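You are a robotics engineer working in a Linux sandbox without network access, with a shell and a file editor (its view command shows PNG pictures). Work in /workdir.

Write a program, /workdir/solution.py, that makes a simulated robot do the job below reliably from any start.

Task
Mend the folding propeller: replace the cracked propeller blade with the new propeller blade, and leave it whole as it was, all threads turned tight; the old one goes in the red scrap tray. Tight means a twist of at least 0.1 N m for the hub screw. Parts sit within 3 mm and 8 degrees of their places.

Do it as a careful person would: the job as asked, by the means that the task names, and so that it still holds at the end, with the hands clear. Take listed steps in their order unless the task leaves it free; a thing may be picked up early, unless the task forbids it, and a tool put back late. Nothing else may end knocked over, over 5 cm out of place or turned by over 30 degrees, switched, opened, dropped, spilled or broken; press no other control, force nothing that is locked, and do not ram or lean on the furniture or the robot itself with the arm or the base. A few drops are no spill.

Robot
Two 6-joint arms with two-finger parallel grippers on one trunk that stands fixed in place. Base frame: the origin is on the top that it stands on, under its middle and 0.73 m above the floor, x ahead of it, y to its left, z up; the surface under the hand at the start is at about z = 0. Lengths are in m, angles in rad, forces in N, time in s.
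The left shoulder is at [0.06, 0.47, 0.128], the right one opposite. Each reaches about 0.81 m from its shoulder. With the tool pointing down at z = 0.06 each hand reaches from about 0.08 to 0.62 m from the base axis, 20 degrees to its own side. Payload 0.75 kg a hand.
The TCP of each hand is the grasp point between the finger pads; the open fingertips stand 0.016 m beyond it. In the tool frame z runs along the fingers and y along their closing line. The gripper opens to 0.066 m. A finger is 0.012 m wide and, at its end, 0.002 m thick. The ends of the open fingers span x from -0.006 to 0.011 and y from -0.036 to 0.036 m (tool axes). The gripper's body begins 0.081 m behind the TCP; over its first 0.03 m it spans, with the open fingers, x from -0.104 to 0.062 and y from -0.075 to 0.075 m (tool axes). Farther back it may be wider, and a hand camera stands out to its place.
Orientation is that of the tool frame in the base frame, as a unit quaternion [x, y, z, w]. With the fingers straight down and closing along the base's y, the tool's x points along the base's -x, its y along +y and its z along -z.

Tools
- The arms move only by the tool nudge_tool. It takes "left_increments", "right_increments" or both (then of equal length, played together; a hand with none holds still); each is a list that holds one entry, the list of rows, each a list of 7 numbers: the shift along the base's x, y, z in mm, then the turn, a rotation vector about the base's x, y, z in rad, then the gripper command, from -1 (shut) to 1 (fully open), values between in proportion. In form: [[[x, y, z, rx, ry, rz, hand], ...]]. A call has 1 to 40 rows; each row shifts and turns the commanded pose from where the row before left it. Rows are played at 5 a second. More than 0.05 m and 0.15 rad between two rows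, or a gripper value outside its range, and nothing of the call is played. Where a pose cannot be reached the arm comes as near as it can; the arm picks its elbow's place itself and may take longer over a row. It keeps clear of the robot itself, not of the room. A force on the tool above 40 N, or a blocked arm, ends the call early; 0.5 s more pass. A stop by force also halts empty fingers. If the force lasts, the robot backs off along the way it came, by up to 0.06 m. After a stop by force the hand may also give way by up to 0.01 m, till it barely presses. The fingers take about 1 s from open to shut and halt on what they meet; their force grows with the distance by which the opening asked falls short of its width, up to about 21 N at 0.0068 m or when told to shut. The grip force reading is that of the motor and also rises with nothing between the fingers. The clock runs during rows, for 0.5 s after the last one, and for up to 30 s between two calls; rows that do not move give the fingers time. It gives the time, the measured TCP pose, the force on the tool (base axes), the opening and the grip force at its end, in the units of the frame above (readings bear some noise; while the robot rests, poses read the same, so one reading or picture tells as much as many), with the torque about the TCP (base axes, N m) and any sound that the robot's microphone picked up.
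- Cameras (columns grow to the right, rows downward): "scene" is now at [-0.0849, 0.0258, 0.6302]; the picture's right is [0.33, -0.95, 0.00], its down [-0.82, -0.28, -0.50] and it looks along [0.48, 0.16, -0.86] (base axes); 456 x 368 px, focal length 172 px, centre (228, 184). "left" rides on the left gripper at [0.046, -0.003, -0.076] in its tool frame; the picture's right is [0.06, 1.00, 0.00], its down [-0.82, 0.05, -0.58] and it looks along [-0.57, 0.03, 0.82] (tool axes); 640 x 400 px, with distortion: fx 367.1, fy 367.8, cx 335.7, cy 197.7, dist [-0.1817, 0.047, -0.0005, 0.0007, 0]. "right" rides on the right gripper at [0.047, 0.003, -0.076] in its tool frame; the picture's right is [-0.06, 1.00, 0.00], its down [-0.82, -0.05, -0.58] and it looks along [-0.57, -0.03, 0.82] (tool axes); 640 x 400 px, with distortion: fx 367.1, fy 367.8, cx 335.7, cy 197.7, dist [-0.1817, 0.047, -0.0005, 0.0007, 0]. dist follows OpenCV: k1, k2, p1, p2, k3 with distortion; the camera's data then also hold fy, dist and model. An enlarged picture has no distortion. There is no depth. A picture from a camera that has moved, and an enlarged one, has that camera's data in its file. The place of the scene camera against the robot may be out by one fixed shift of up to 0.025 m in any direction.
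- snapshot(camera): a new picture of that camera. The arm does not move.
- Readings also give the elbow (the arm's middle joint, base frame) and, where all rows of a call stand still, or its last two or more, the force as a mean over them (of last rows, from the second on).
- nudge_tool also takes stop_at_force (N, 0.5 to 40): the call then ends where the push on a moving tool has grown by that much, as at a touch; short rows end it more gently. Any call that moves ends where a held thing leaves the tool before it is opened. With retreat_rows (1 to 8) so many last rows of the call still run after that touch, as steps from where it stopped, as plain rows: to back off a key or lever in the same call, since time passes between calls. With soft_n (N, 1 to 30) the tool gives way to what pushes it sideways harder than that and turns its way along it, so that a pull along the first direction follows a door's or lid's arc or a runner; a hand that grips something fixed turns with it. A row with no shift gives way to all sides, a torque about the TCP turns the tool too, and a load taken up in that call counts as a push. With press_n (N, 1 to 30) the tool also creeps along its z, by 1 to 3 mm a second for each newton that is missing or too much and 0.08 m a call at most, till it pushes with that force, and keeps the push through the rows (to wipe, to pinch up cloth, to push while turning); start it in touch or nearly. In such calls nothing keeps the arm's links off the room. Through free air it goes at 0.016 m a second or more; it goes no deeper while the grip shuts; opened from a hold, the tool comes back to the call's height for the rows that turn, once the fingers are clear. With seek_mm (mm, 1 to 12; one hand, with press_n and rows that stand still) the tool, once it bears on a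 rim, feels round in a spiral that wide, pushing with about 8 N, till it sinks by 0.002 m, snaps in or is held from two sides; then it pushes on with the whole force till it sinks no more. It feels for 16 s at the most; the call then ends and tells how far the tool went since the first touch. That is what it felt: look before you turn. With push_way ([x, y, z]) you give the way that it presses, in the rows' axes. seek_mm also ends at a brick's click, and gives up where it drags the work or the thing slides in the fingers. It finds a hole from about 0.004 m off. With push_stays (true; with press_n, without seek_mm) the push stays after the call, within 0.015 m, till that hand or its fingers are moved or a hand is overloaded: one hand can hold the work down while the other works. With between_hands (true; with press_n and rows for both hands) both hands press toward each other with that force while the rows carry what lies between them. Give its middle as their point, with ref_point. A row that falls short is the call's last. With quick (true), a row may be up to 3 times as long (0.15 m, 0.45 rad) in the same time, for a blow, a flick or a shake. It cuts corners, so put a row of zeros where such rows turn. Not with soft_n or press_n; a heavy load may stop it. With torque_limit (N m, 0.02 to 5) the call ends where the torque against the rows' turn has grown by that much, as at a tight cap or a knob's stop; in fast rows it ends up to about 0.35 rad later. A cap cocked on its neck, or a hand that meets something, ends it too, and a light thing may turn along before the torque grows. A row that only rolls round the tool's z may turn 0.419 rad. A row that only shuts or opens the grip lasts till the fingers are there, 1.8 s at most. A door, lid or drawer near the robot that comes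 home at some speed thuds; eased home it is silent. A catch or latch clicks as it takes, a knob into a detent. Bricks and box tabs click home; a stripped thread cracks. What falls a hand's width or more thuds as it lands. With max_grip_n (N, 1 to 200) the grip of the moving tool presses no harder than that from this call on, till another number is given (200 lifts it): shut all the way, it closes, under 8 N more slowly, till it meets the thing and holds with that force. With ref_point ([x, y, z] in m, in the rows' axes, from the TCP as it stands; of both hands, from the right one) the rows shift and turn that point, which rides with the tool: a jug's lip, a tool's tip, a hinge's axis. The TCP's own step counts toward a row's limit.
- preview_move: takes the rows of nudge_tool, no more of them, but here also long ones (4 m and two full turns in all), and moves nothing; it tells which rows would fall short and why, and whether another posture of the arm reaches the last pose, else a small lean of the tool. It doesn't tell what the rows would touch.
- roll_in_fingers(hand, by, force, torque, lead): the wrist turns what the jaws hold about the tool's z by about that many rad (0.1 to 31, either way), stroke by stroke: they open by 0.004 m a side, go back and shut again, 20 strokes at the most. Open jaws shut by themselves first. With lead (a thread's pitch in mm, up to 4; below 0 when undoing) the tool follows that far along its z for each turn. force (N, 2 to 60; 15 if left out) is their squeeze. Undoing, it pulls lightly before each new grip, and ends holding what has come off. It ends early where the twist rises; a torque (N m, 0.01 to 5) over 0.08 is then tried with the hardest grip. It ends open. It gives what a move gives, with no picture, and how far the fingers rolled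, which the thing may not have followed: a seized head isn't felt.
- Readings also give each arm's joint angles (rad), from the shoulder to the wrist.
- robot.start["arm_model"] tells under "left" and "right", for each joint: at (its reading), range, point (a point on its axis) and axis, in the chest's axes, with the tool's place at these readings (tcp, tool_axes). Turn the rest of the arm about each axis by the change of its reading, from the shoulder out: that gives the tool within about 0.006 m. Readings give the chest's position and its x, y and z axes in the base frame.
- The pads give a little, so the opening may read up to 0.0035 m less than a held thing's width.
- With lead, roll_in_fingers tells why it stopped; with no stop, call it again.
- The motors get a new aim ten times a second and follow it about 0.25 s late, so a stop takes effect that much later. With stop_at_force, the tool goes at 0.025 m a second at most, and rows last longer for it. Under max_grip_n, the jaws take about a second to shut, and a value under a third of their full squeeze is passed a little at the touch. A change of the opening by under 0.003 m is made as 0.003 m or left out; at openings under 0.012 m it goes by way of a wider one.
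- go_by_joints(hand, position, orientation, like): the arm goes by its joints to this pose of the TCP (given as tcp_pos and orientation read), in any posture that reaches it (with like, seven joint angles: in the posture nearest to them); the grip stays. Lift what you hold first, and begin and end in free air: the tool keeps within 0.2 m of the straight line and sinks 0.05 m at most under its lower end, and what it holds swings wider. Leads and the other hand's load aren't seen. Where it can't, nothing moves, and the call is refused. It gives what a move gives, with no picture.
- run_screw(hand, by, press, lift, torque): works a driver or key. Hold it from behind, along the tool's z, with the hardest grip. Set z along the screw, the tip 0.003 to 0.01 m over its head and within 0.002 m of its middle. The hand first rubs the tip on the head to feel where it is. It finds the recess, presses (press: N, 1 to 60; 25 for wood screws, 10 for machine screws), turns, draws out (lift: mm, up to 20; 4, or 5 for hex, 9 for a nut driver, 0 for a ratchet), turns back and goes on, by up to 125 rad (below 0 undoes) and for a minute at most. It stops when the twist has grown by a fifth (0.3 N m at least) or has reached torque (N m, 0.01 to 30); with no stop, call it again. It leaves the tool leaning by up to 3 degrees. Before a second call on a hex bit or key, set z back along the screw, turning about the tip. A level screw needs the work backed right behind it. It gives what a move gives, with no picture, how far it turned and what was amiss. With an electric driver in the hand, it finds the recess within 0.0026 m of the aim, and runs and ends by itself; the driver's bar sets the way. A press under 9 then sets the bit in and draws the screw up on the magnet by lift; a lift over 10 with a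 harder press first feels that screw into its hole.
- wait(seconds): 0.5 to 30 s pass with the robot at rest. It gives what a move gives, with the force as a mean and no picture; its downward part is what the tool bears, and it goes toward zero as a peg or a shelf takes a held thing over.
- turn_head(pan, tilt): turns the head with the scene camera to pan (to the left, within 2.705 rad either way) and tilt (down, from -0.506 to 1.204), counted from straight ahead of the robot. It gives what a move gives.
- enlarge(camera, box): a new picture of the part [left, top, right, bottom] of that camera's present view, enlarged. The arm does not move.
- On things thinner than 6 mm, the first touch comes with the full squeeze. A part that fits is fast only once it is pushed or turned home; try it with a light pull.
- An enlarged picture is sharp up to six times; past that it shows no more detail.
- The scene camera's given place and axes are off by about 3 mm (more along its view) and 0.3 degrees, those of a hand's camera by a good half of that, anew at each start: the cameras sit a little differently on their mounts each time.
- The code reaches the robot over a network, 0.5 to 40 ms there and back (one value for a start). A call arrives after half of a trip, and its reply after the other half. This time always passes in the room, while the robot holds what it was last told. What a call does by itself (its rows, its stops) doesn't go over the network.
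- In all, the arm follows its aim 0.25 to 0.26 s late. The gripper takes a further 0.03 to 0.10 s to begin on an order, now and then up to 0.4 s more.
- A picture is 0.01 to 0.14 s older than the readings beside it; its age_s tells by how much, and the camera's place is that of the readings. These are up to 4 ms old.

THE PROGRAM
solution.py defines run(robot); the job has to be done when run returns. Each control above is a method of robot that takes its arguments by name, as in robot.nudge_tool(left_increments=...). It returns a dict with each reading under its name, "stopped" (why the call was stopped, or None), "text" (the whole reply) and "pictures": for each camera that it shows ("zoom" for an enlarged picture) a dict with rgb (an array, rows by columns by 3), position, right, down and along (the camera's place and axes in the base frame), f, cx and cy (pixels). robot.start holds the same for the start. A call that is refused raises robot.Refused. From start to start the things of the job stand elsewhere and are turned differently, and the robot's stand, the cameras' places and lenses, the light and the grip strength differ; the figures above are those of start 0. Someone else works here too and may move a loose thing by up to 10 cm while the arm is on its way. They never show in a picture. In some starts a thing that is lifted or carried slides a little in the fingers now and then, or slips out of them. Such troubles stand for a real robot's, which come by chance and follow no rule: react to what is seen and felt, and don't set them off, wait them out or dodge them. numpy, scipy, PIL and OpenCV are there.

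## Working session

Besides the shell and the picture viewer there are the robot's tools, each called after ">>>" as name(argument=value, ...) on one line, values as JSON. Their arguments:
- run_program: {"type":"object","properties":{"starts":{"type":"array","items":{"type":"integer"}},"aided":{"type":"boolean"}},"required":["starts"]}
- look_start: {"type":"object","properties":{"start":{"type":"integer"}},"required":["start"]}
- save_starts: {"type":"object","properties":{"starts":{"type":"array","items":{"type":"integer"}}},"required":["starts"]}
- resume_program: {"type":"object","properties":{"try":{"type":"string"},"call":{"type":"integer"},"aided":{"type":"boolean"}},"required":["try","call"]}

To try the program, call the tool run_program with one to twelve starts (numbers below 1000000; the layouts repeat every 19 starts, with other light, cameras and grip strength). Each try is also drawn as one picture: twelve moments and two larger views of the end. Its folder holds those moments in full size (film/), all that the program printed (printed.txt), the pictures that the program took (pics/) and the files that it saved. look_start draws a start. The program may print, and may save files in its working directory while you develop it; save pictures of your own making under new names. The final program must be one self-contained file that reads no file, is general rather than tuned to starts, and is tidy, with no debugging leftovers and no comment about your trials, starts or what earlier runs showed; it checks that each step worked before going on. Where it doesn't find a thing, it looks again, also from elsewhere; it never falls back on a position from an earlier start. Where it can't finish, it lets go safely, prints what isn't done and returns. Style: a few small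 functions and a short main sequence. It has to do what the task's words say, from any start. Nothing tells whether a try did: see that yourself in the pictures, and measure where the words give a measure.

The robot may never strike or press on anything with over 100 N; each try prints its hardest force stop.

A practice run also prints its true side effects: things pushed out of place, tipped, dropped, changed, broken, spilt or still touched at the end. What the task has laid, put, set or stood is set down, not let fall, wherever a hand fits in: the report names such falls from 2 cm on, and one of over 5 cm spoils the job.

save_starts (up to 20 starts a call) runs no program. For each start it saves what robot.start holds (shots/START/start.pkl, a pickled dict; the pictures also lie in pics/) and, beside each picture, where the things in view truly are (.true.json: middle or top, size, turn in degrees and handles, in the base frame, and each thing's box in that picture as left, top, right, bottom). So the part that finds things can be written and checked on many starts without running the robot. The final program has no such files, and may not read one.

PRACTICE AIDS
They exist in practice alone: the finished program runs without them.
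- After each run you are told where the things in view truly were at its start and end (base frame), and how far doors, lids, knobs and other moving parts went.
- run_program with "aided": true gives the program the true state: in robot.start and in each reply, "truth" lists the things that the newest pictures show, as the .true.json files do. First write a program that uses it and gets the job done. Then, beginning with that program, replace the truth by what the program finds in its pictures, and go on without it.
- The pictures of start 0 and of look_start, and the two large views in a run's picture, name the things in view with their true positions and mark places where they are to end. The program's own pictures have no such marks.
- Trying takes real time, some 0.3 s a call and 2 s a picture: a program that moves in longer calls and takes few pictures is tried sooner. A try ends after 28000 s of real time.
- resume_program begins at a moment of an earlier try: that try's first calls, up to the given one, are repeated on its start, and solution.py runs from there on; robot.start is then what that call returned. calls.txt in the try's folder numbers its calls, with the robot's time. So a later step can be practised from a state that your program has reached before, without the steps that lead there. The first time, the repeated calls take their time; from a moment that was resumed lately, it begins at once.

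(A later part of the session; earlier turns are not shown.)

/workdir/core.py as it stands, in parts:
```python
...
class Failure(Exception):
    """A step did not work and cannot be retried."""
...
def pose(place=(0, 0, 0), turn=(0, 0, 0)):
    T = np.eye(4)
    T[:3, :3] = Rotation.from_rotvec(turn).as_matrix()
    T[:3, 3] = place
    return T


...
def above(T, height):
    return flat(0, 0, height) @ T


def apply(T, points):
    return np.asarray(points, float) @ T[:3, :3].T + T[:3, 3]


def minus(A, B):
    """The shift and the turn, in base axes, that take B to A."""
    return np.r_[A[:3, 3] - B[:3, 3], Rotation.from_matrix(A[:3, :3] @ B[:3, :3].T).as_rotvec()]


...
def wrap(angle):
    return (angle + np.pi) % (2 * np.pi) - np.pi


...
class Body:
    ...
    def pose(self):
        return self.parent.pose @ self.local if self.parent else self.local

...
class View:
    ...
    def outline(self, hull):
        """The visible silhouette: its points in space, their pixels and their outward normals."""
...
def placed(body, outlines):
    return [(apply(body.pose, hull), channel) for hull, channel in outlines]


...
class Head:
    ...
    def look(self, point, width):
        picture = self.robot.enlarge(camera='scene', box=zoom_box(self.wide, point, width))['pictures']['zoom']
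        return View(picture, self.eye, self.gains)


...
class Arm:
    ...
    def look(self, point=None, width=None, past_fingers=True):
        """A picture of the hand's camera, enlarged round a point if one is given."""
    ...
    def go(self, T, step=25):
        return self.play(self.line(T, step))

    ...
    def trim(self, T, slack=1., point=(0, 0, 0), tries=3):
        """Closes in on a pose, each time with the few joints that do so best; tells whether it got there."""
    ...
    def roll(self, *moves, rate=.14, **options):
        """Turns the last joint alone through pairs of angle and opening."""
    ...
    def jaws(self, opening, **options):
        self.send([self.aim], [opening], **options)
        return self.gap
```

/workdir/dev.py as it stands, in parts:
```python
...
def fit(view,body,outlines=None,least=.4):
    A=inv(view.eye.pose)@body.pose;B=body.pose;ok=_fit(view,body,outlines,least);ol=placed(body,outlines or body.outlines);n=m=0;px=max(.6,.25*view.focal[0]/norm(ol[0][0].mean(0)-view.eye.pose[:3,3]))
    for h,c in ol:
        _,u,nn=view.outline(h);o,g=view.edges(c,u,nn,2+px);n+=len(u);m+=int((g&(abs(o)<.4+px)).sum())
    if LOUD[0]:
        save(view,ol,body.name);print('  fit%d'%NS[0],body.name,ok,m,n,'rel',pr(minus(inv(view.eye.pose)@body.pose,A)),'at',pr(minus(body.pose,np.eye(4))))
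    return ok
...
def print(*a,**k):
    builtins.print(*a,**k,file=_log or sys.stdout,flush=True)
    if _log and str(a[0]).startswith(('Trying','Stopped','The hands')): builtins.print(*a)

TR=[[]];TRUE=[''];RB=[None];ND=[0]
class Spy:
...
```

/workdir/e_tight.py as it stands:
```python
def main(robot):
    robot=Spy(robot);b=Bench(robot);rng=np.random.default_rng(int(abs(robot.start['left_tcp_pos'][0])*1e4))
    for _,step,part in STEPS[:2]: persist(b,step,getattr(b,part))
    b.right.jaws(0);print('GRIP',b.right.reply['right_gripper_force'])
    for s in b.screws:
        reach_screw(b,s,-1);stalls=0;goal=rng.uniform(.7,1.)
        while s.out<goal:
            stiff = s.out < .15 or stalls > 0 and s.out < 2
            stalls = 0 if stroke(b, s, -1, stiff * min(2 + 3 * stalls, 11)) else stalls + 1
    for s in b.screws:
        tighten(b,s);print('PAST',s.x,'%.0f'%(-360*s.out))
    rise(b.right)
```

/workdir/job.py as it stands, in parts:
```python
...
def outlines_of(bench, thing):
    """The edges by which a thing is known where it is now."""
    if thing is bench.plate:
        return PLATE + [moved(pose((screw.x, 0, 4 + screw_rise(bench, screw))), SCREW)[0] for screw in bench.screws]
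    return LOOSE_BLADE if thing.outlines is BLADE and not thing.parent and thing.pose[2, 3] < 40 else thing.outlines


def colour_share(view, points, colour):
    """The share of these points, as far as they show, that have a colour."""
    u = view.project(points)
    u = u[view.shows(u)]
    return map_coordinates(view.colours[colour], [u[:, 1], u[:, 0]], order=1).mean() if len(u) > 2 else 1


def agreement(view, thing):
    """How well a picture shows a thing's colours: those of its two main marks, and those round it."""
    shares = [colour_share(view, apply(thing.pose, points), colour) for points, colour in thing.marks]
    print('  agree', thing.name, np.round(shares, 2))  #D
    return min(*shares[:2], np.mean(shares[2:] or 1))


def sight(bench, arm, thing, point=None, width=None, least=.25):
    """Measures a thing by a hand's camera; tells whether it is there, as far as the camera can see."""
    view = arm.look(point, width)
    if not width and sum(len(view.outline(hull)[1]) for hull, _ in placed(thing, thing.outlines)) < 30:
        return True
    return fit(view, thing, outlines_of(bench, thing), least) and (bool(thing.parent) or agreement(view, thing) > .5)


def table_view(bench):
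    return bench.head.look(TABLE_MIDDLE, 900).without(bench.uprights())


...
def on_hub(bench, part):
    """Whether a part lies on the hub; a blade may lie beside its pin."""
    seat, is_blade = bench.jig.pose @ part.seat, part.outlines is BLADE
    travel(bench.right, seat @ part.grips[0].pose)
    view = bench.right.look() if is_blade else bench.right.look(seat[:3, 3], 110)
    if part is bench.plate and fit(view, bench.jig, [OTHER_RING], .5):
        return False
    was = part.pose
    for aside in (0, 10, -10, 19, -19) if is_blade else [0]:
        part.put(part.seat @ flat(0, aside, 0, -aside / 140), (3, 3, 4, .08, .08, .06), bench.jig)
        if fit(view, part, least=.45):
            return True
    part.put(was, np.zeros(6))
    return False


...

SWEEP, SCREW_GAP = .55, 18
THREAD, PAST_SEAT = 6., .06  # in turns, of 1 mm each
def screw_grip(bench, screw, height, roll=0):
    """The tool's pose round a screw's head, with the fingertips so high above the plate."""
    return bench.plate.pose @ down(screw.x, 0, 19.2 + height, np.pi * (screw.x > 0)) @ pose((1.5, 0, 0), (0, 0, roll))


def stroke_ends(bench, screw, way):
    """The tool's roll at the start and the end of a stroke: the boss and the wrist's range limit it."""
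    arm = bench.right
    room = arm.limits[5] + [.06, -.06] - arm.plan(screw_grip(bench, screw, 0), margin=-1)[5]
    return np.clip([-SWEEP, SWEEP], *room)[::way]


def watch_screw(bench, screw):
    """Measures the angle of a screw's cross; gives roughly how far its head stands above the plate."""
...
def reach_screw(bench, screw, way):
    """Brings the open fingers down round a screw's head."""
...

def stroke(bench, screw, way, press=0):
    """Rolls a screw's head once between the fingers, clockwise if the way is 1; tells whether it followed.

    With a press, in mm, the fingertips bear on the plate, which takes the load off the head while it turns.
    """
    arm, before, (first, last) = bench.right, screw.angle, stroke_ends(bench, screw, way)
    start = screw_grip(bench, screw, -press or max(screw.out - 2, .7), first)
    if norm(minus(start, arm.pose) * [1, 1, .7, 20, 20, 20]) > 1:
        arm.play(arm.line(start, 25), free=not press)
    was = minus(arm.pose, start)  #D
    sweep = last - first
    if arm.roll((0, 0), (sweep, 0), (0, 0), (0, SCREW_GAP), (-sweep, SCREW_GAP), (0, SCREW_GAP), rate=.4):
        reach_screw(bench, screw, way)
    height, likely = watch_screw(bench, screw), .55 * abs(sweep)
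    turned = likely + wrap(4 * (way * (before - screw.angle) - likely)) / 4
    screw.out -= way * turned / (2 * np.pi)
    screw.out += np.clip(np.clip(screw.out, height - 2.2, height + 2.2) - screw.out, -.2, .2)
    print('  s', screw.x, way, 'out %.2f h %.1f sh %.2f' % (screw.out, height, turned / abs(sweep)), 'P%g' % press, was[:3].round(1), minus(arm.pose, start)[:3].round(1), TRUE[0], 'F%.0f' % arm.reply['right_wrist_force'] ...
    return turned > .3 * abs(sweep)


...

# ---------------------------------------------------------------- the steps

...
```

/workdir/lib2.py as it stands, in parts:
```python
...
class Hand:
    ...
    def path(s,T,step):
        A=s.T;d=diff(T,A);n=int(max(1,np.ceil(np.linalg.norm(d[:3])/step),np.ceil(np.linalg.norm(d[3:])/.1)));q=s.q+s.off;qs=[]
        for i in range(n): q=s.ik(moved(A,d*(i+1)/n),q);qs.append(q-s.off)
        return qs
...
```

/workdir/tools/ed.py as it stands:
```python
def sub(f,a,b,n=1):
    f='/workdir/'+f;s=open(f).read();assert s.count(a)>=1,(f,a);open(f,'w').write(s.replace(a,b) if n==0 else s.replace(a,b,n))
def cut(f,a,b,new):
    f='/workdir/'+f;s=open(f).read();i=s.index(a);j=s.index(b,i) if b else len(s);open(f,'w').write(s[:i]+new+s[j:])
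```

```bash
cd /workdir; for s in 113 116 117 119 120 121 122 123; do echo -n "$s "; W=100 ./lg 106 $s '^(GRIP|PAST)' | tr '\n' ' '; echo; done; W=150 ./lg 106 117 '^  (s 18|!!)' | tail -17; echo; grep -v '^  TRUTH' runs/106_start112/log.txt | tr -s ' ' | grep -A24 '^carry spinner' | head -36 | cut -c1-150
```

```text
113 GRIP 18.1 PAST -18 79 PAST 18 41 
116 GRIP 22.5 PAST -18 77 PAST 18 47 
117 GRIP 24.8 PAST -18 82 PAST 18 1 
119 GRIP 16.8 PAST -18 54 PAST 18 53 
120 GRIP 19.1 PAST -18 73 PAST 18 59 
121 GRIP 21.1 PAST -18 71 PAST 18 49 
122 GRIP 20.2 PAST -18 77 PAST 18 -28 
123 GRIP 25.8 PAST -18 87 PAST 18 40 
 s 18 1 out 0.87 h 1.8 sh 0.98 P0 [0.2 0.8 0. ] [0.4 1.1 0.2] T z0 -137 e0 y0.4 w0.19 L0.68 F0
 s 18 1 out 0.74 h 1.5 sh 1.01 P0 [-0.2 0.9 0. ] [-0.5 0.3 -0.1] T z0 177 e-0 y0.3 w0.19 L0.64 F-1
 s 18 1 out 0.62 h 1.3 sh 0.96 P0 [-0.5 0.3 -0.1] [ 0. 0.4 -0.3] T z0 131 e1 y0.4 w0.19 L0.70 F-1
 s 18 1 out 0.48 h 1.3 sh 1.05 P0 [ 0. 0.4 -0.3] [-0.6 0.4 -0.1] T z0 83 e0 y0.3 w0.19 L0.61 F-0
 s 18 1 out 0.35 h 1.0 sh 1.06 P0 [-0.6 0.4 -0.1] [ 0.6 -0.1 -0.3] T z0 34 e-0 y0.4 w0.20 L0.70 F-0
 s 18 1 out 0.21 h 1.2 sh 1.09 P2 [-0.1 1.1 2.4] [-1.6 1.6 3.3] T z0 -17 e0 y0.4 w0.20 L0.60 F1
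 !! right t301.8 stopped in row 5 (right hand): the held thing left the tool; the commanded pose is now the measured one 
 s 18 1 out 0.25 h 1.3 sh -0.32 P2 [-1.4 2. 3.3] [ 0.7 -1.2 3.1] T z0 -1 e-1 y0.4 w0.16 L0.72 F-2
 s 18 1 out 0.12 h 1.0 sh 0.97 P5 [ 0.5 -0.5 5.6] [-1.1 1.8 5.8] T z0 -47 e0 y0.4 w0.20 L0.62 F5
 s 18 1 out -0.01 h 1.2 sh 1.06 P2 [-0.8 1.1 3.4] [-2.5 2.2 2.9] T z0 -96 e-0 y0.4 w0.19 L0.58 F0
 s 18 1 out -0.00 h 1.0 sh -0.08 P2 [-2.3 1.7 2.3] [-1.4 0.3 2.2] T z0 -92 e-1 y0.8 w0.17 L0.63 F3
 s 18 1 out -0.00 h 1.0 sh -0.02 P5 [-0.9 0.5 5.9] [-9.4 5.2 5.6] T z0 -91 e-1 y0.6 w0.21 L0.55 F5
 s 18 1 out -0.00 h 0.9 sh 0.00 P8 [-8.8 5.1 8. ] [-10.8 6.5 6.7] T z0 -91 e-1 y0.6 w0.21 L0.57 F4
 s 18 1 out -0.00 h 0.9 sh -0.00 P8 [-11.7 6.9 5.3] [-11.8 6.6 4.8] T z0 -91 e-0 y0.6 w0.22 L0.60 F3
 s 18 1 out -0.00 h 0.6 sh 0.01 P8 [-11.7 6.8 4.3] [-12.6 6.4 3.7] T z0 -91 e-1 y0.5 w0.21 L0.61 F3
 s 18 1 out -0.00 h 0.7 sh -0.01 P8 [-12.6 6.5 3.7] [-11.8 6.8 4.3] T z0 -91 e-1 y0.6 w0.20 L0.63 F1
 s 18 1 out -0.00 h 0.6 sh 0.01 P8 [-11.6 7.2 4.3] [-11.7 7.1 4. ] T z0 -91 e-1 y0.6 w0.21 L0.58 F-2

carry spinner cap right [-0. -0. 33. 0. 0. 15.] to [ 430. -380. 0. 0. 0. -0.1]
 fit18 spinner cap True 72 84 rel [-0.2 1. -1.8 -0.1 0. 0. ] at [306.9 -96.6 75.1 0. -0. -0.1]
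 fit19 spinner cap True 67 81 rel [-0.3 -0.1 -0.1 0. -0. -0. ] at [306.8 -96.6 75.1 0. -0. -0.1]
 fit20 spinner cap True 147 170 rel [ 0.3 0.3 0.2 -0.1 0. 0. ] at [306.7 -96.6 75. 0. -0. -0.1]
at r t50 [ 0.4 0.7 1. 0.7 -0.4 -0.1] F [ 4.1 6.1 -0.5] gap 39.1 
shut r t50 [ 0.5 0.1 1. 0.6 -0.3 -0.2] F [5.2 8.5 1.2] gap 26.6 
 !! right t53.9 pop
up r t54 [-0.2 -0.3 -2.4 -0.2 0.1 0.1] F [4.8 8.7 2.1] gap 26.6 pop
 !! right t59.1 stopped in row 5 (right hand): the held thing left the tool; the commanded pose is now the measured one thud
Trying again: the spinner cap has left the fingers
 fit21 spinner cap True 114 190 rel [-0.9 -3.6 3.7 2.4 3. 2.1] at [306.2 -97.6 70.3 3.2 3.1 -0.2]
carry spinner cap right [-0. -0. 33. 0. 0. 15.] to [ 360. -440. 0. 0. 0. -0.1]
 fit22 spinner cap True 33 80 rel [ 0.1 1. 0.6 -0.4 0.7 -0.1] at [306.2 -97.7 70.1 3.7 2.9 0.2]
 fit23 spinner cap True 26 80 rel [-0.6 -0.7 0.4 -0.5 0.1 -0.1] at [306.1 -97.7 69.8 3.9 2.3 0.3]
 fit24 spinner cap True 131 186 rel [ 0.2 0.4 0.4 -0.3 -0.1 -0.1] at [306.2 -97.7 69.7 3.8 2.1 0.3]
at r t88 [-0.4 0.3 -0.4 0.1 -0.1 -0. ] F [4.4 7.2 1.2] gap 39.1 
missed r t93 [ 0.7 0.2 0.1 0. -0.5 0. ] F [ 1.2 3.1 -1.4] gap 9.9 
Trying again: the fingers missed the spinner cap
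 fit25 spinner cap True 121 191 rel [-0.3 -3.7 3.6 2. 2.5 1.7] at [305.6 -97.2 70.7 2.6 2.5 -0.1]
carry spinner cap right [-0. -0. 33. 0. 0. 15.] to [ 360. -440. 0. 0. 0. -0.2]
 fit26 spinner cap True 36 81 rel [-0.4 0.5 0.1 -0.3 0.7 0.5] at [305.6 -97.5 70.7 3.6 2.4 -0.2]
 fit27 spinner cap True 38 80 rel [-0.5 -0.2 0.2 -0.1 0.3 0.1] at [305.6 -97.6 70.6 3.9 2.3 -0.1]
 fit28 spinner cap True 123 180 rel [0.7 0.2 0.1 0.1 0.2 0. ] at [305.6 -97.4 70.6 4.1 2.4 0. ]
at r t123 [ 0.5 -0.3 -0.7 -0.2 0.3 -0.3] F [ 3.1 4.7 -0.2] gap 39.9 
missed r t128 [ 0.5 -0.2 -0.4 -0. 0.1 -0.2] F [ 3.7 4.1 -1.3] gap 9.9 
Trying again: the fingers missed the spinner cap
 fit29 spinner cap True 120 192 rel [ 0.2 -3.2 3. 1. 2.7 1.8] at [305.4 -97.1 71.4 3.1 1.6 -0.1]
carry spinner cap right [-0. -0. 33. 0. 0. 15.] to [ 360. -440. 0. 0. 0. -0.2]
 fit30 spinner cap True 37 81 rel [-1.2 0. 0.7 -0.3 0.9 0.3] at [305.3 -97.6 71.1 4.2 1.5 0.1]
 fit31 spinner cap True 35 81 rel [-0.1 -0.3 0.1 0.1 0.2 0.1] at [305.3 -97.6 71.1 4.4 1.7 0.2]
 fit32 spinner cap True 141 185 rel [ 0.1 0.5 0.3 -0.2 -0.1 -0.1] at [305.5 -97.6 71. 4.2 1.4 0.2]
at r t159 [-0. -0.1 1.4 0. 0.1 -0. ] F [-2.2 -4.6 -2.3] gap 39.9 
missed r t160 [ 0. 1.7 2. 0.2 -0.3 -0. ] F [-2.1 -1.2 -0.9] gap 6.1 
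Trying again: the fingers missed the spinner cap
 fit33 spinner cap True 122 191 rel [-0. -2.7 3.2 0.7 2.4 2. ] at [305.5 -97.5 71.5 3. 1.2 -0.4]
carry spinner cap right [-0. -0. 33. 0. 0. 15.] to [ 360. -440. 0. 0. 0. -0.2]
```

```bash
cd /workdir; python - <<'E'
import sys;sys.path.insert(0,'/workdir/tools')
from ed import *
f='job.py'
cut(f,"def agreement(view, thing):","def table_view",'''def agreement(view, thing):
    """How well a picture shows a thing's colours: those of its two main marks and, on the table, those round it."""
    shares = [colour_share(view, apply(thing.pose, points), colour) for points, colour in thing.marks]
    print('  agree', thing.name, np.round(shares, 2))  #D
    return min(*shares[:2], 1 if thing.parent else np.mean(shares[2:] or 1))


def sight(bench, arm, thing, point=None, width=None, least=.25):
    """Measures a thing by a hand's camera; tells whether it is there, as far as the camera can see."""
    view = arm.look(point, width)
    if not width and sum(len(view.outline(hull)[1]) for hull, _ in placed(thing, thing.outlines)) < 30:
        return True
    return fit(view, thing, outlines_of(bench, thing), least) and agreement(view, thing) > .5


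''')
sub(f,"        if fit(view, part, least=.45):\n","        if fit(view, part, least=.45) and agreement(view, part) > .5:\n")
cut(f,"def stroke(bench, screw, way, press=0):","# ---------------------------------------------------------------- the steps",'''def light_stroke(bench, screw, first, last):
    """Shuts the fingers on a screw's head, rolls them, opens them and rolls back; tells whether that went through."""
    arm, start = bench.right, screw_grip(bench, screw, max(screw.out - 2, .7), first)
    if norm(minus(start, arm.pose) * [1, 1, .7, 20, 20, 20]) > 1:
        arm.go(start)
    INFO[0] = str(minus(arm.pose, start)[:3].round(1))  #D
    return not arm.roll((0, 0), (last - first, 0), (0, 0), (0, SCREW_GAP), (first - last, SCREW_GAP), (0, SCREW_GAP), rate=.4)


def hard_stroke(bench, screw, first, last, press):
    """The same with the fingertips bearing on the plate, which gives more twist; tells whether they kept the head."""
    arm, start = bench.right, screw_grip(bench, screw, 3, first)
    arm.trim(start, 1.5, tries=2)
    arm.press(above(arm.pose, start[2, 3] - arm.pose[2, 3] - 3 - press), 25)
    was = minus(arm.pose, start)[:3] + (0, 0, 3)  #D
    stop = arm.roll((0, 0), (last - first, 0), (0, 0), rate=.4)
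    kept = not stop and abs(arm.gap - HEAD_GAP) < 1.5 and norm((arm.pose - screw_grip(bench, screw, 0, last))[:2, 3]) < 4
    INFO[0] = '%s %s gap %.1f %s' % (was.round(1), minus(arm.pose, screw_grip(bench, screw, 0, last))[:3].round(1), arm.gap, 'KEPT' if kept else 'lost')  #D
    arm.jaws(SCREW_GAP)
    arm.press(above(arm.pose, 4), 25)
    arm.go(start)
    return kept


def stroke(bench, screw, way, press=0):
    """Rolls a screw's head once, clockwise if the way is 1; tells whether it was held and whether it followed."""
    before, (first, last) = screw.angle, stroke_ends(bench, screw, way)
    held = hard_stroke(bench, screw, first, last, press) if press else light_stroke(bench, screw, first, last)
    if bench.right.lost:
        reach_screw(bench, screw, way)
    height, sweep = watch_screw(bench, screw), abs(last - first)
    turned = .55 * sweep + wrap(4 * (way * (before - screw.angle) - .55 * sweep)) / 4
    screw.out -= way * turned / (2 * np.pi)
    screw.out += np.clip(np.clip(screw.out, height - 2.2, height + 2.2) - screw.out, -.2, .2)
    print('  s', screw.x, way, 'out %.2f h %.1f sh %.2f' % (screw.out, height, turned / sweep), 'P%g' % press, INFO[0], TRUE[0], 'F%.0f' % bench.right.reply['right_wrist_force'][2])  #D
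    return held, turned > .3 * sweep


def undo(bench, screw):
    """Runs a screw out of its thread; it stays standing in the plate."""
    screw.out, stalls = min(screw.out, THREAD - .7), 0
    reach_screw(bench, screw, -1)
    for _ in range(100):
        stiff = screw.out < .15 or stalls > 0 and screw.out < 2
        _, followed = stroke(bench, screw, -1, stiff * min(3 + 2 * stalls, 9))
        stalls = 0 if followed else stalls + 1
        if screw.out > THREAD + .35:
            return
    raise Failure('a hub screw does not come out')


def tighten(bench, screw):
    """Runs a screw down and on past its seat, until the fingers slip round it however hard they bear on the plate."""
    stalls = slips = 0
    reach_screw(bench, screw, 1)
    for _ in range(100):
        press = (screw.out < .45 or stalls > 0) * min(3 + 2 * stalls, 7)
        held, followed = stroke(bench, screw, 1, press)
        stalls, slips = (0, 0) if followed or screw.out > 2.5 else (stalls + 1, slips + (held and press > 0))
        if screw.likeness < .42:
            raise Failure('a hub screw is not in its hole')
        if slips >= (3 if screw.out < -PAST_SEAT else 5):
            return
    raise Failure('a hub screw does not go in')


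''')
sub(f,"SWEEP, SCREW_GAP = .55, 18","SWEEP, SCREW_GAP, HEAD_GAP = .55, 18, 9.8")
sub('dev.py',"TR=[[]];","INFO=[''];TR=[[]];")
E
./mk
```

```text
(no output)
```

>>> run_program(starts=[112,117,119,120,122,123], aided=true)

```text
start 112: the program ran to its end; ended at 2910 s after 2623 calls; force stops 0; side effects: none; picture: runs/107_start112/film.png
truly, at the start (base frame, m): propeller blade middle [0.305, -0.004, 0.067], turned 90.0 degrees; propeller blade middle [0.061, 0.107, 0.005], turned 178.0 degrees; hub plate middle [0.305, -0.1, 0.08], turned -90.0 degrees; spinner cap middle [0.305, -0.1, 0.094], turned -90.0 degrees; cracked propeller blade middle [0.305, -0.196, 0.067], turned -90.0 degrees; scrap top [0.42, 0.12, 0.004], turned -90.0 degrees; red scrap tray middle [0.42, 0.12, 0.011], turned -90.0 degrees; screw block middle [0.408, -0.122, 0.004], turned -104.0 degrees; cross screwdriver middle [0.142, -0.205, 0.015], turned 65.0 degrees; propeller leaflet middle [0.58, -0.067, 0.133], turned -90.0 degrees; camera lens middle [0.41, 0.355, 0.015], turned -90.0 degrees; gimbal yoke middle [0.57, -0.43, 0.033], turned -92.0 degrees; lens cap middle [0.225, 0.355, 0.006], turned -90.0 degrees; large silver thumb nut middle [0.225, 0.43, 0.007], turned -90.0 degrees
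truly, at the end (base frame, m): propeller blade middle [0.306, -0.004, 0.067], turned 89.0 degrees; propeller blade middle [0.061, 0.107, 0.005], turned 178.0 degrees; hub plate middle [0.305, -0.099, 0.08], turned -89.0 degrees; hub screw middle [0.305, -0.082, 0.073], turned -175.0 degrees; hub screw middle [0.305, -0.118, 0.073], turned -156.0 degrees; spinner cap middle [0.42, -0.352, 0.018], turned -90.0 degrees; cracked propeller blade middle [0.304, -0.196, 0.067], turned -91.0 degrees; scrap top [0.42, 0.12, 0.004], turned -90.0 degrees; screw block middle [0.408, -0.122, 0.004], turned -104.0 degrees; lens cap middle [0.225, 0.355, 0.006], turned -90.0 degrees; cross screwdriver middle [0.142, -0.205, 0.015], turned 65.0 degrees; camera lens middle [0.41, 0.355, 0.015], turned -90.0 degrees; red scrap tray middle [0.42, 0.12, 0.011], turned -90.0 degrees; large silver thumb nut middle [0.225, 0.43, 0.007], turned -90.0 degrees; propeller leaflet middle [0.58, -0.067, 0.133], turned -90.0 degrees; survey camera middle [0.41, 0.465, 0.022], turned -90.0 degrees
CRASH Failure('a hub screw does not go in')

start 117: the program ran to its end; ended at 2625 s after 2359 calls; force stops 0; side effects: none; picture: runs/107_start117/film.png
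truly, at the start (base frame, m): propeller blade middle [0.255, 0.046, 0.067], turned 90.0 degrees; propeller blade middle [0.19, 0.233, 0.005], turned -125.0 degrees; spinner cap middle [0.255, -0.05, 0.094], turned -90.0 degrees; cracked propeller blade middle [0.255, -0.146, 0.067], turned -90.0 degrees; scrap top [0.347, 0.028, 0.004], turned -89.0 degrees; screw block middle [0.347, -0.211, 0.004], turned -62.0 degrees; red scrap tray middle [0.347, 0.028, 0.011], turned -89.0 degrees; propeller leaflet middle [0.519, 0.015, 0.133], turned -92.0 degrees; gimbal yoke middle [0.52, -0.38, 0.033], turned -92.0 degrees; cross screwdriver middle [0.115, -0.156, 0.015], turned 61.0 degrees; camera lens middle [0.36, 0.405, 0.015], turned -90.0 degrees; lens cap middle [0.175, 0.405, 0.006], turned -90.0 degrees
truly, at the end (base frame, m): propeller blade middle [0.256, 0.046, 0.067], turned 89.0 degrees; propeller blade middle [0.19, 0.233, 0.005], turned -125.0 degrees; hub plate middle [0.255, -0.05, 0.08], turned -88.0 degrees; hub screw middle [0.255, -0.032, 0.073], turned -141.0 degrees; hub screw middle [0.255, -0.068, 0.073], turned -147.0 degrees; spinner cap middle [0.41, -0.297, 0.018], turned -90.0 degrees; cracked propeller blade middle [0.254, -0.146, 0.067], turned -90.0 degrees; scrap top [0.347, 0.028, 0.004], turned -89.0 degrees; red scrap tray middle [0.347, 0.028, 0.011], turned -89.0 degrees; cross screwdriver middle [0.115, -0.156, 0.015], turned 61.0 degrees; screw block middle [0.347, -0.211, 0.004], turned -62.0 degrees; camera lens middle [0.36, 0.405, 0.015], turned -90.0 degrees; lens cap middle [0.175, 0.405, 0.006], turned -90.0 degrees; propeller leaflet middle [0.519, 0.015, 0.133], turned -92.0 degrees; survey camera middle [0.36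, 0.515, 0.022], turned -90.0 degrees; large silver thumb nut middle [0.175, 0.48, 0.007], turned -90.0 degrees
CRASH Failure('a hub screw does not go in')

start 119: the program ran to its end; ended at 2959 s after 2652 calls; force stops 0; side effects: none; picture: runs/107_start119/film.png
truly, at the start (base frame, m): propeller blade middle [0.305, 0.046, 0.067], turned 90.0 degrees; propeller blade middle [0.061, 0.144, 0.005], turned 33.0 degrees; hub plate middle [0.305, -0.05, 0.08], turned -90.0 degrees; spinner cap middle [0.305, -0.05, 0.094], turned -90.0 degrees; cracked propeller blade middle [0.305, -0.146, 0.067], turned -90.0 degrees; scrap top [0.42, 0.17, 0.004], turned -90.0 degrees; screw block middle [0.403, -0.201, 0.004], turned -113.0 degrees; cross screwdriver middle [0.134, -0.133, 0.015], turned 118.0 degrees; red scrap tray middle [0.42, 0.17, 0.011], turned -90.0 degrees; propeller leaflet middle [0.594, -0.028, 0.133], turned -90.0 degrees; gimbal yoke middle [0.57, -0.38, 0.033], turned -92.0 degrees; lens cap middle [0.225, 0.405, 0.006], turned -90.0 degrees; camera lens middle [0.41, 0.405, 0.015], turned -90.0 degrees
truly, at the end (base frame, m): propeller blade middle [0.306, 0.046, 0.067], turned 89.0 degrees; propeller blade middle [0.061, 0.144, 0.005], turned 33.0 degrees; hub plate middle [0.305, -0.049, 0.08], turned -89.0 degrees; hub screw middle [0.305, -0.032, 0.073], turned -142.0 degrees; hub screw middle [0.305, -0.068, 0.073], turned -121.0 degrees; spinner cap middle [0.422, -0.347, 0.018], turned -90.0 degrees; cracked propeller blade middle [0.304, -0.146, 0.067], turned -91.0 degrees; scrap top [0.42, 0.17, 0.004], turned -90.0 degrees; cross screwdriver middle [0.134, -0.133, 0.015], turned 118.0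 degrees; screw block middle [0.403, -0.201, 0.004], turned -113.0 degrees; lens cap middle [0.225, 0.405, 0.006], turned -90.0 degrees; camera lens middle [0.41, 0.405, 0.015], turned -90.0 degrees; red scrap tray middle [0.42, 0.17, 0.011], turned -90.0 degrees; large silver thumb nut middle [0.225, 0.48, 0.007], turned -90.0 degrees; propeller leaflet middle [0.594, -0.028, 0.133], turned -90.0 degrees; survey camera middle [0.41, 0.515, 0.022], turned -90.0 degrees
CRASH Failure('a hub screw does not go in')

start 120: the program ran to its end; ended at 2920 s after 2560 calls; force stops 0; side effects: none; picture: runs/107_start120/film.png
truly, at the start (base frame, m): propeller blade middle [0.305, 0.046, 0.067], turned 90.0 degrees; propeller blade middle [0.142, 0.074, 0.005], turned -128.0 degrees; hub plate middle [0.305, -0.05, 0.08], turned -90.0 degrees; spinner cap middle [0.305, -0.05, 0.094], turned -90.0 degrees; cracked propeller blade middle [0.305, -0.146, 0.067], turned -90.0 degrees; scrap top [0.42, 0.17, 0.004], turned -90.0 degrees; red scrap tray middle [0.42, 0.17, 0.011], turned -90.0 degrees; screw block middle [0.386, -0.032, 0.004], turned -77.0 degrees; propeller leaflet middle [0.581, 0.012, 0.133], turned -88.0 degrees; cross screwdriver middle [0.156, -0.258, 0.015], turned 79.0 degrees; camera lens middle [0.41, 0.405, 0.015], turned -90.0 degrees; lens cap middle [0.225, 0.405, 0.006], turned -90.0 degrees; gimbal yoke middle [0.57, -0.38, 0.033], turned -92.0 degrees; large silver thumb nut middle [0.225, 0.48, 0.007], turned -90.0 degrees
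truly, at the end (base frame, m): propeller blade middle [0.306, 0.046, 0.067], turned 89.0 degrees; propeller blade middle [0.142, 0.074, 0.005], turned -128.0 degrees; hub plate middle [0.306, -0.05, 0.08], turned -91.0 degrees; hub screw middle [0.305, -0.032, 0.073], turned -149.0 degrees; spinner cap middle [0.426, -0.348, 0.018], turned -89.0 degrees; cracked propeller blade middle [0.306, -0.146, 0.067], turned -89.0 degrees; scrap top [0.42, 0.17, 0.004], turned -90.0 degrees; screw block middle [0.386, -0.032, 0.004], turned -77.0 degrees; lens cap middle [0.225, 0.405, 0.006], turned -90.0 degrees; camera lens middle [0.41, 0.405, 0.015], turned -90.0 degrees; red scrap tray middle [0.42, 0.17, 0.011], turned -90.0 degrees; large silver thumb nut middle [0.225, 0.48, 0.007], turned -90.0 degrees; propeller leaflet middle [0.581, 0.012, 0.133], turned -88.0 degrees; survey camera middle [0.41, 0.515, 0.022], turned -90.0 degrees; cross screwdriver middle [0.156, -0.258, 0.015], turned 79.0 degrees; pan motor middle [0.225, 0.555, 0.01], turned -90.0 degrees
CRASH Failure('a hub screw does not go in')

start 122: the program ran to its end; ended at 1672 s after 1427 calls; force stops 0; side effects: none; picture: runs/107_start122/film.png
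truly, at the start (base frame, m): propeller blade middle [0.355, 0.046, 0.067], turned 90.0 degrees; propeller blade middle [0.191, 0.049, 0.005], turned -26.0 degrees; hub plate middle [0.355, -0.05, 0.08], turned -90.0 degrees; spinner cap middle [0.355, -0.05, 0.094], turned -90.0 degrees; cracked propeller blade middle [0.355, -0.146, 0.067], turned -90.0 degrees; scrap top [0.47, 0.17, 0.004], turned -90.0 degrees; cross screwdriver middle [0.165, -0.235, 0.015], turned 67.0 degrees; red scrap tray middle [0.47, 0.17, 0.011], turned -90.0 degrees; screw block middle [0.462, -0.112, 0.004], turned -117.0 degrees; lens cap middle [0.275, 0.405, 0.006], turned -90.0 degrees; camera lens middle [0.46, 0.405, 0.015], turned -90.0 degrees; propeller leaflet middle [0.63, -0.029, 0.133], turned -93.0 degrees; large silver thumb nut middle [0.275, 0.48, 0.007], turned -90.0 degrees; gimbal yoke middle [0.62, -0.38, 0.033], turned -92.0 degrees
truly, at the end (base frame, m): propeller blade middle [0.356, 0.046, 0.067], turned 89.0 degrees; propeller blade middle [0.191, 0.049, 0.005], turned -26.0 degrees; hub plate middle [0.355, -0.05, 0.08], turned -92.0 degrees; hub screw middle [0.355, -0.032, 0.073], turned -178.0 degrees; hub screw middle [0.355, -0.068, 0.073], turned -159.0 degrees; spinner cap middle [0.421, -0.351, 0.018], turned -89.0 degrees; cracked propeller blade middle [0.354, -0.146, 0.067], turned -91.0 degrees; scrap top [0.47, 0.17, 0.004], turned -90.0 degrees; screw block middle [0.462, -0.112, 0.004], turned -117.0 degrees; lens cap middle [0.275, 0.405, 0.006], turned -90.0 degrees; large silver thumb nut middle [0.275, 0.48, 0.007], turned -90.0 degrees; camera lens middle [0.46, 0.405, 0.015], turned -90.0 degrees; red scrap tray middle [0.47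, 0.17, 0.011], turned -90.0 degrees; propeller leaflet middle [0.63, -0.029, 0.133], turned -93.0 degrees; pan motor middle [0.275, 0.555, 0.01], turned -90.0 degrees; survey camera middle [0.46, 0.515, 0.022], turned -90.0 degrees

start 123: the program ran to its end; ended at 2614 s after 2312 calls; force stops 0; side effects: none; picture: runs/107_start123/film.png
truly, at the start (base frame, m): propeller blade middle [0.255, 0.046, 0.067], turned 90.0 degrees; propeller blade middle [0.164, 0.031, 0.005], turned -69.0 degrees; hub plate middle [0.255, -0.05, 0.08], turned -90.0 degrees; spinner cap middle [0.255, -0.05, 0.094], turned -90.0 degrees; cracked propeller blade middle [0.255, -0.146, 0.067], turned -90.0 degrees; scrap top [0.37, 0.17, 0.004], turned -90.0 degrees; red scrap tray middle [0.37, 0.17, 0.011], turned -90.0 degrees; screw block middle [0.382, -0.201, 0.004], turned -83.0 degrees; propeller leaflet middle [0.531, -0.024, 0.133], turned -87.0 degrees; cross screwdriver middle [0.037, -0.174, 0.015], turned 102.0 degrees; camera lens middle [0.36, 0.405, 0.015], turned -90.0 degrees; gimbal yoke middle [0.52, -0.38, 0.033], turned -92.0 degrees; lens cap middle [0.175, 0.405, 0.006], turned -90.0 degrees
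truly, at the end (base frame, m): propeller blade middle [0.256, 0.046, 0.067], turned 89.0 degrees; propeller blade middle [0.164, 0.031, 0.005], turned -69.0 degrees; hub plate middle [0.255, -0.049, 0.08], turned -88.0 degrees; hub screw middle [0.255, -0.032, 0.073], turned -172.0 degrees; hub screw middle [0.255, -0.068, 0.073], turned -132.0 degrees; spinner cap middle [0.4, -0.301, 0.018], turned -90.0 degrees; cracked propeller blade middle [0.254, -0.146, 0.067], turned -91.0 degrees; scrap top [0.37, 0.17, 0.004], turned -90.0 degrees; camera lens middle [0.36, 0.405, 0.015], turned -90.0 degrees; screw block middle [0.382, -0.201, 0.004], turned -83.0 degrees; red scrap tray middle [0.37, 0.17, 0.011], turned -90.0 degrees; lens cap middle [0.175, 0.405, 0.006], turned -90.0 degrees; propeller leaflet middle [0.531, -0.024, 0.133], turned -87.0 degrees; cross screwdriver middle [0.037, -0.174, 0.015], turned 102.0 degrees; survey camera middle [0.36, 0.515, 0.022], turned -90.0 degrees; large silver thumb nut middle [0.175, 0.48, 0.007], turned -90.0 degrees
CRASH Failure('a hub screw does not go in')
```

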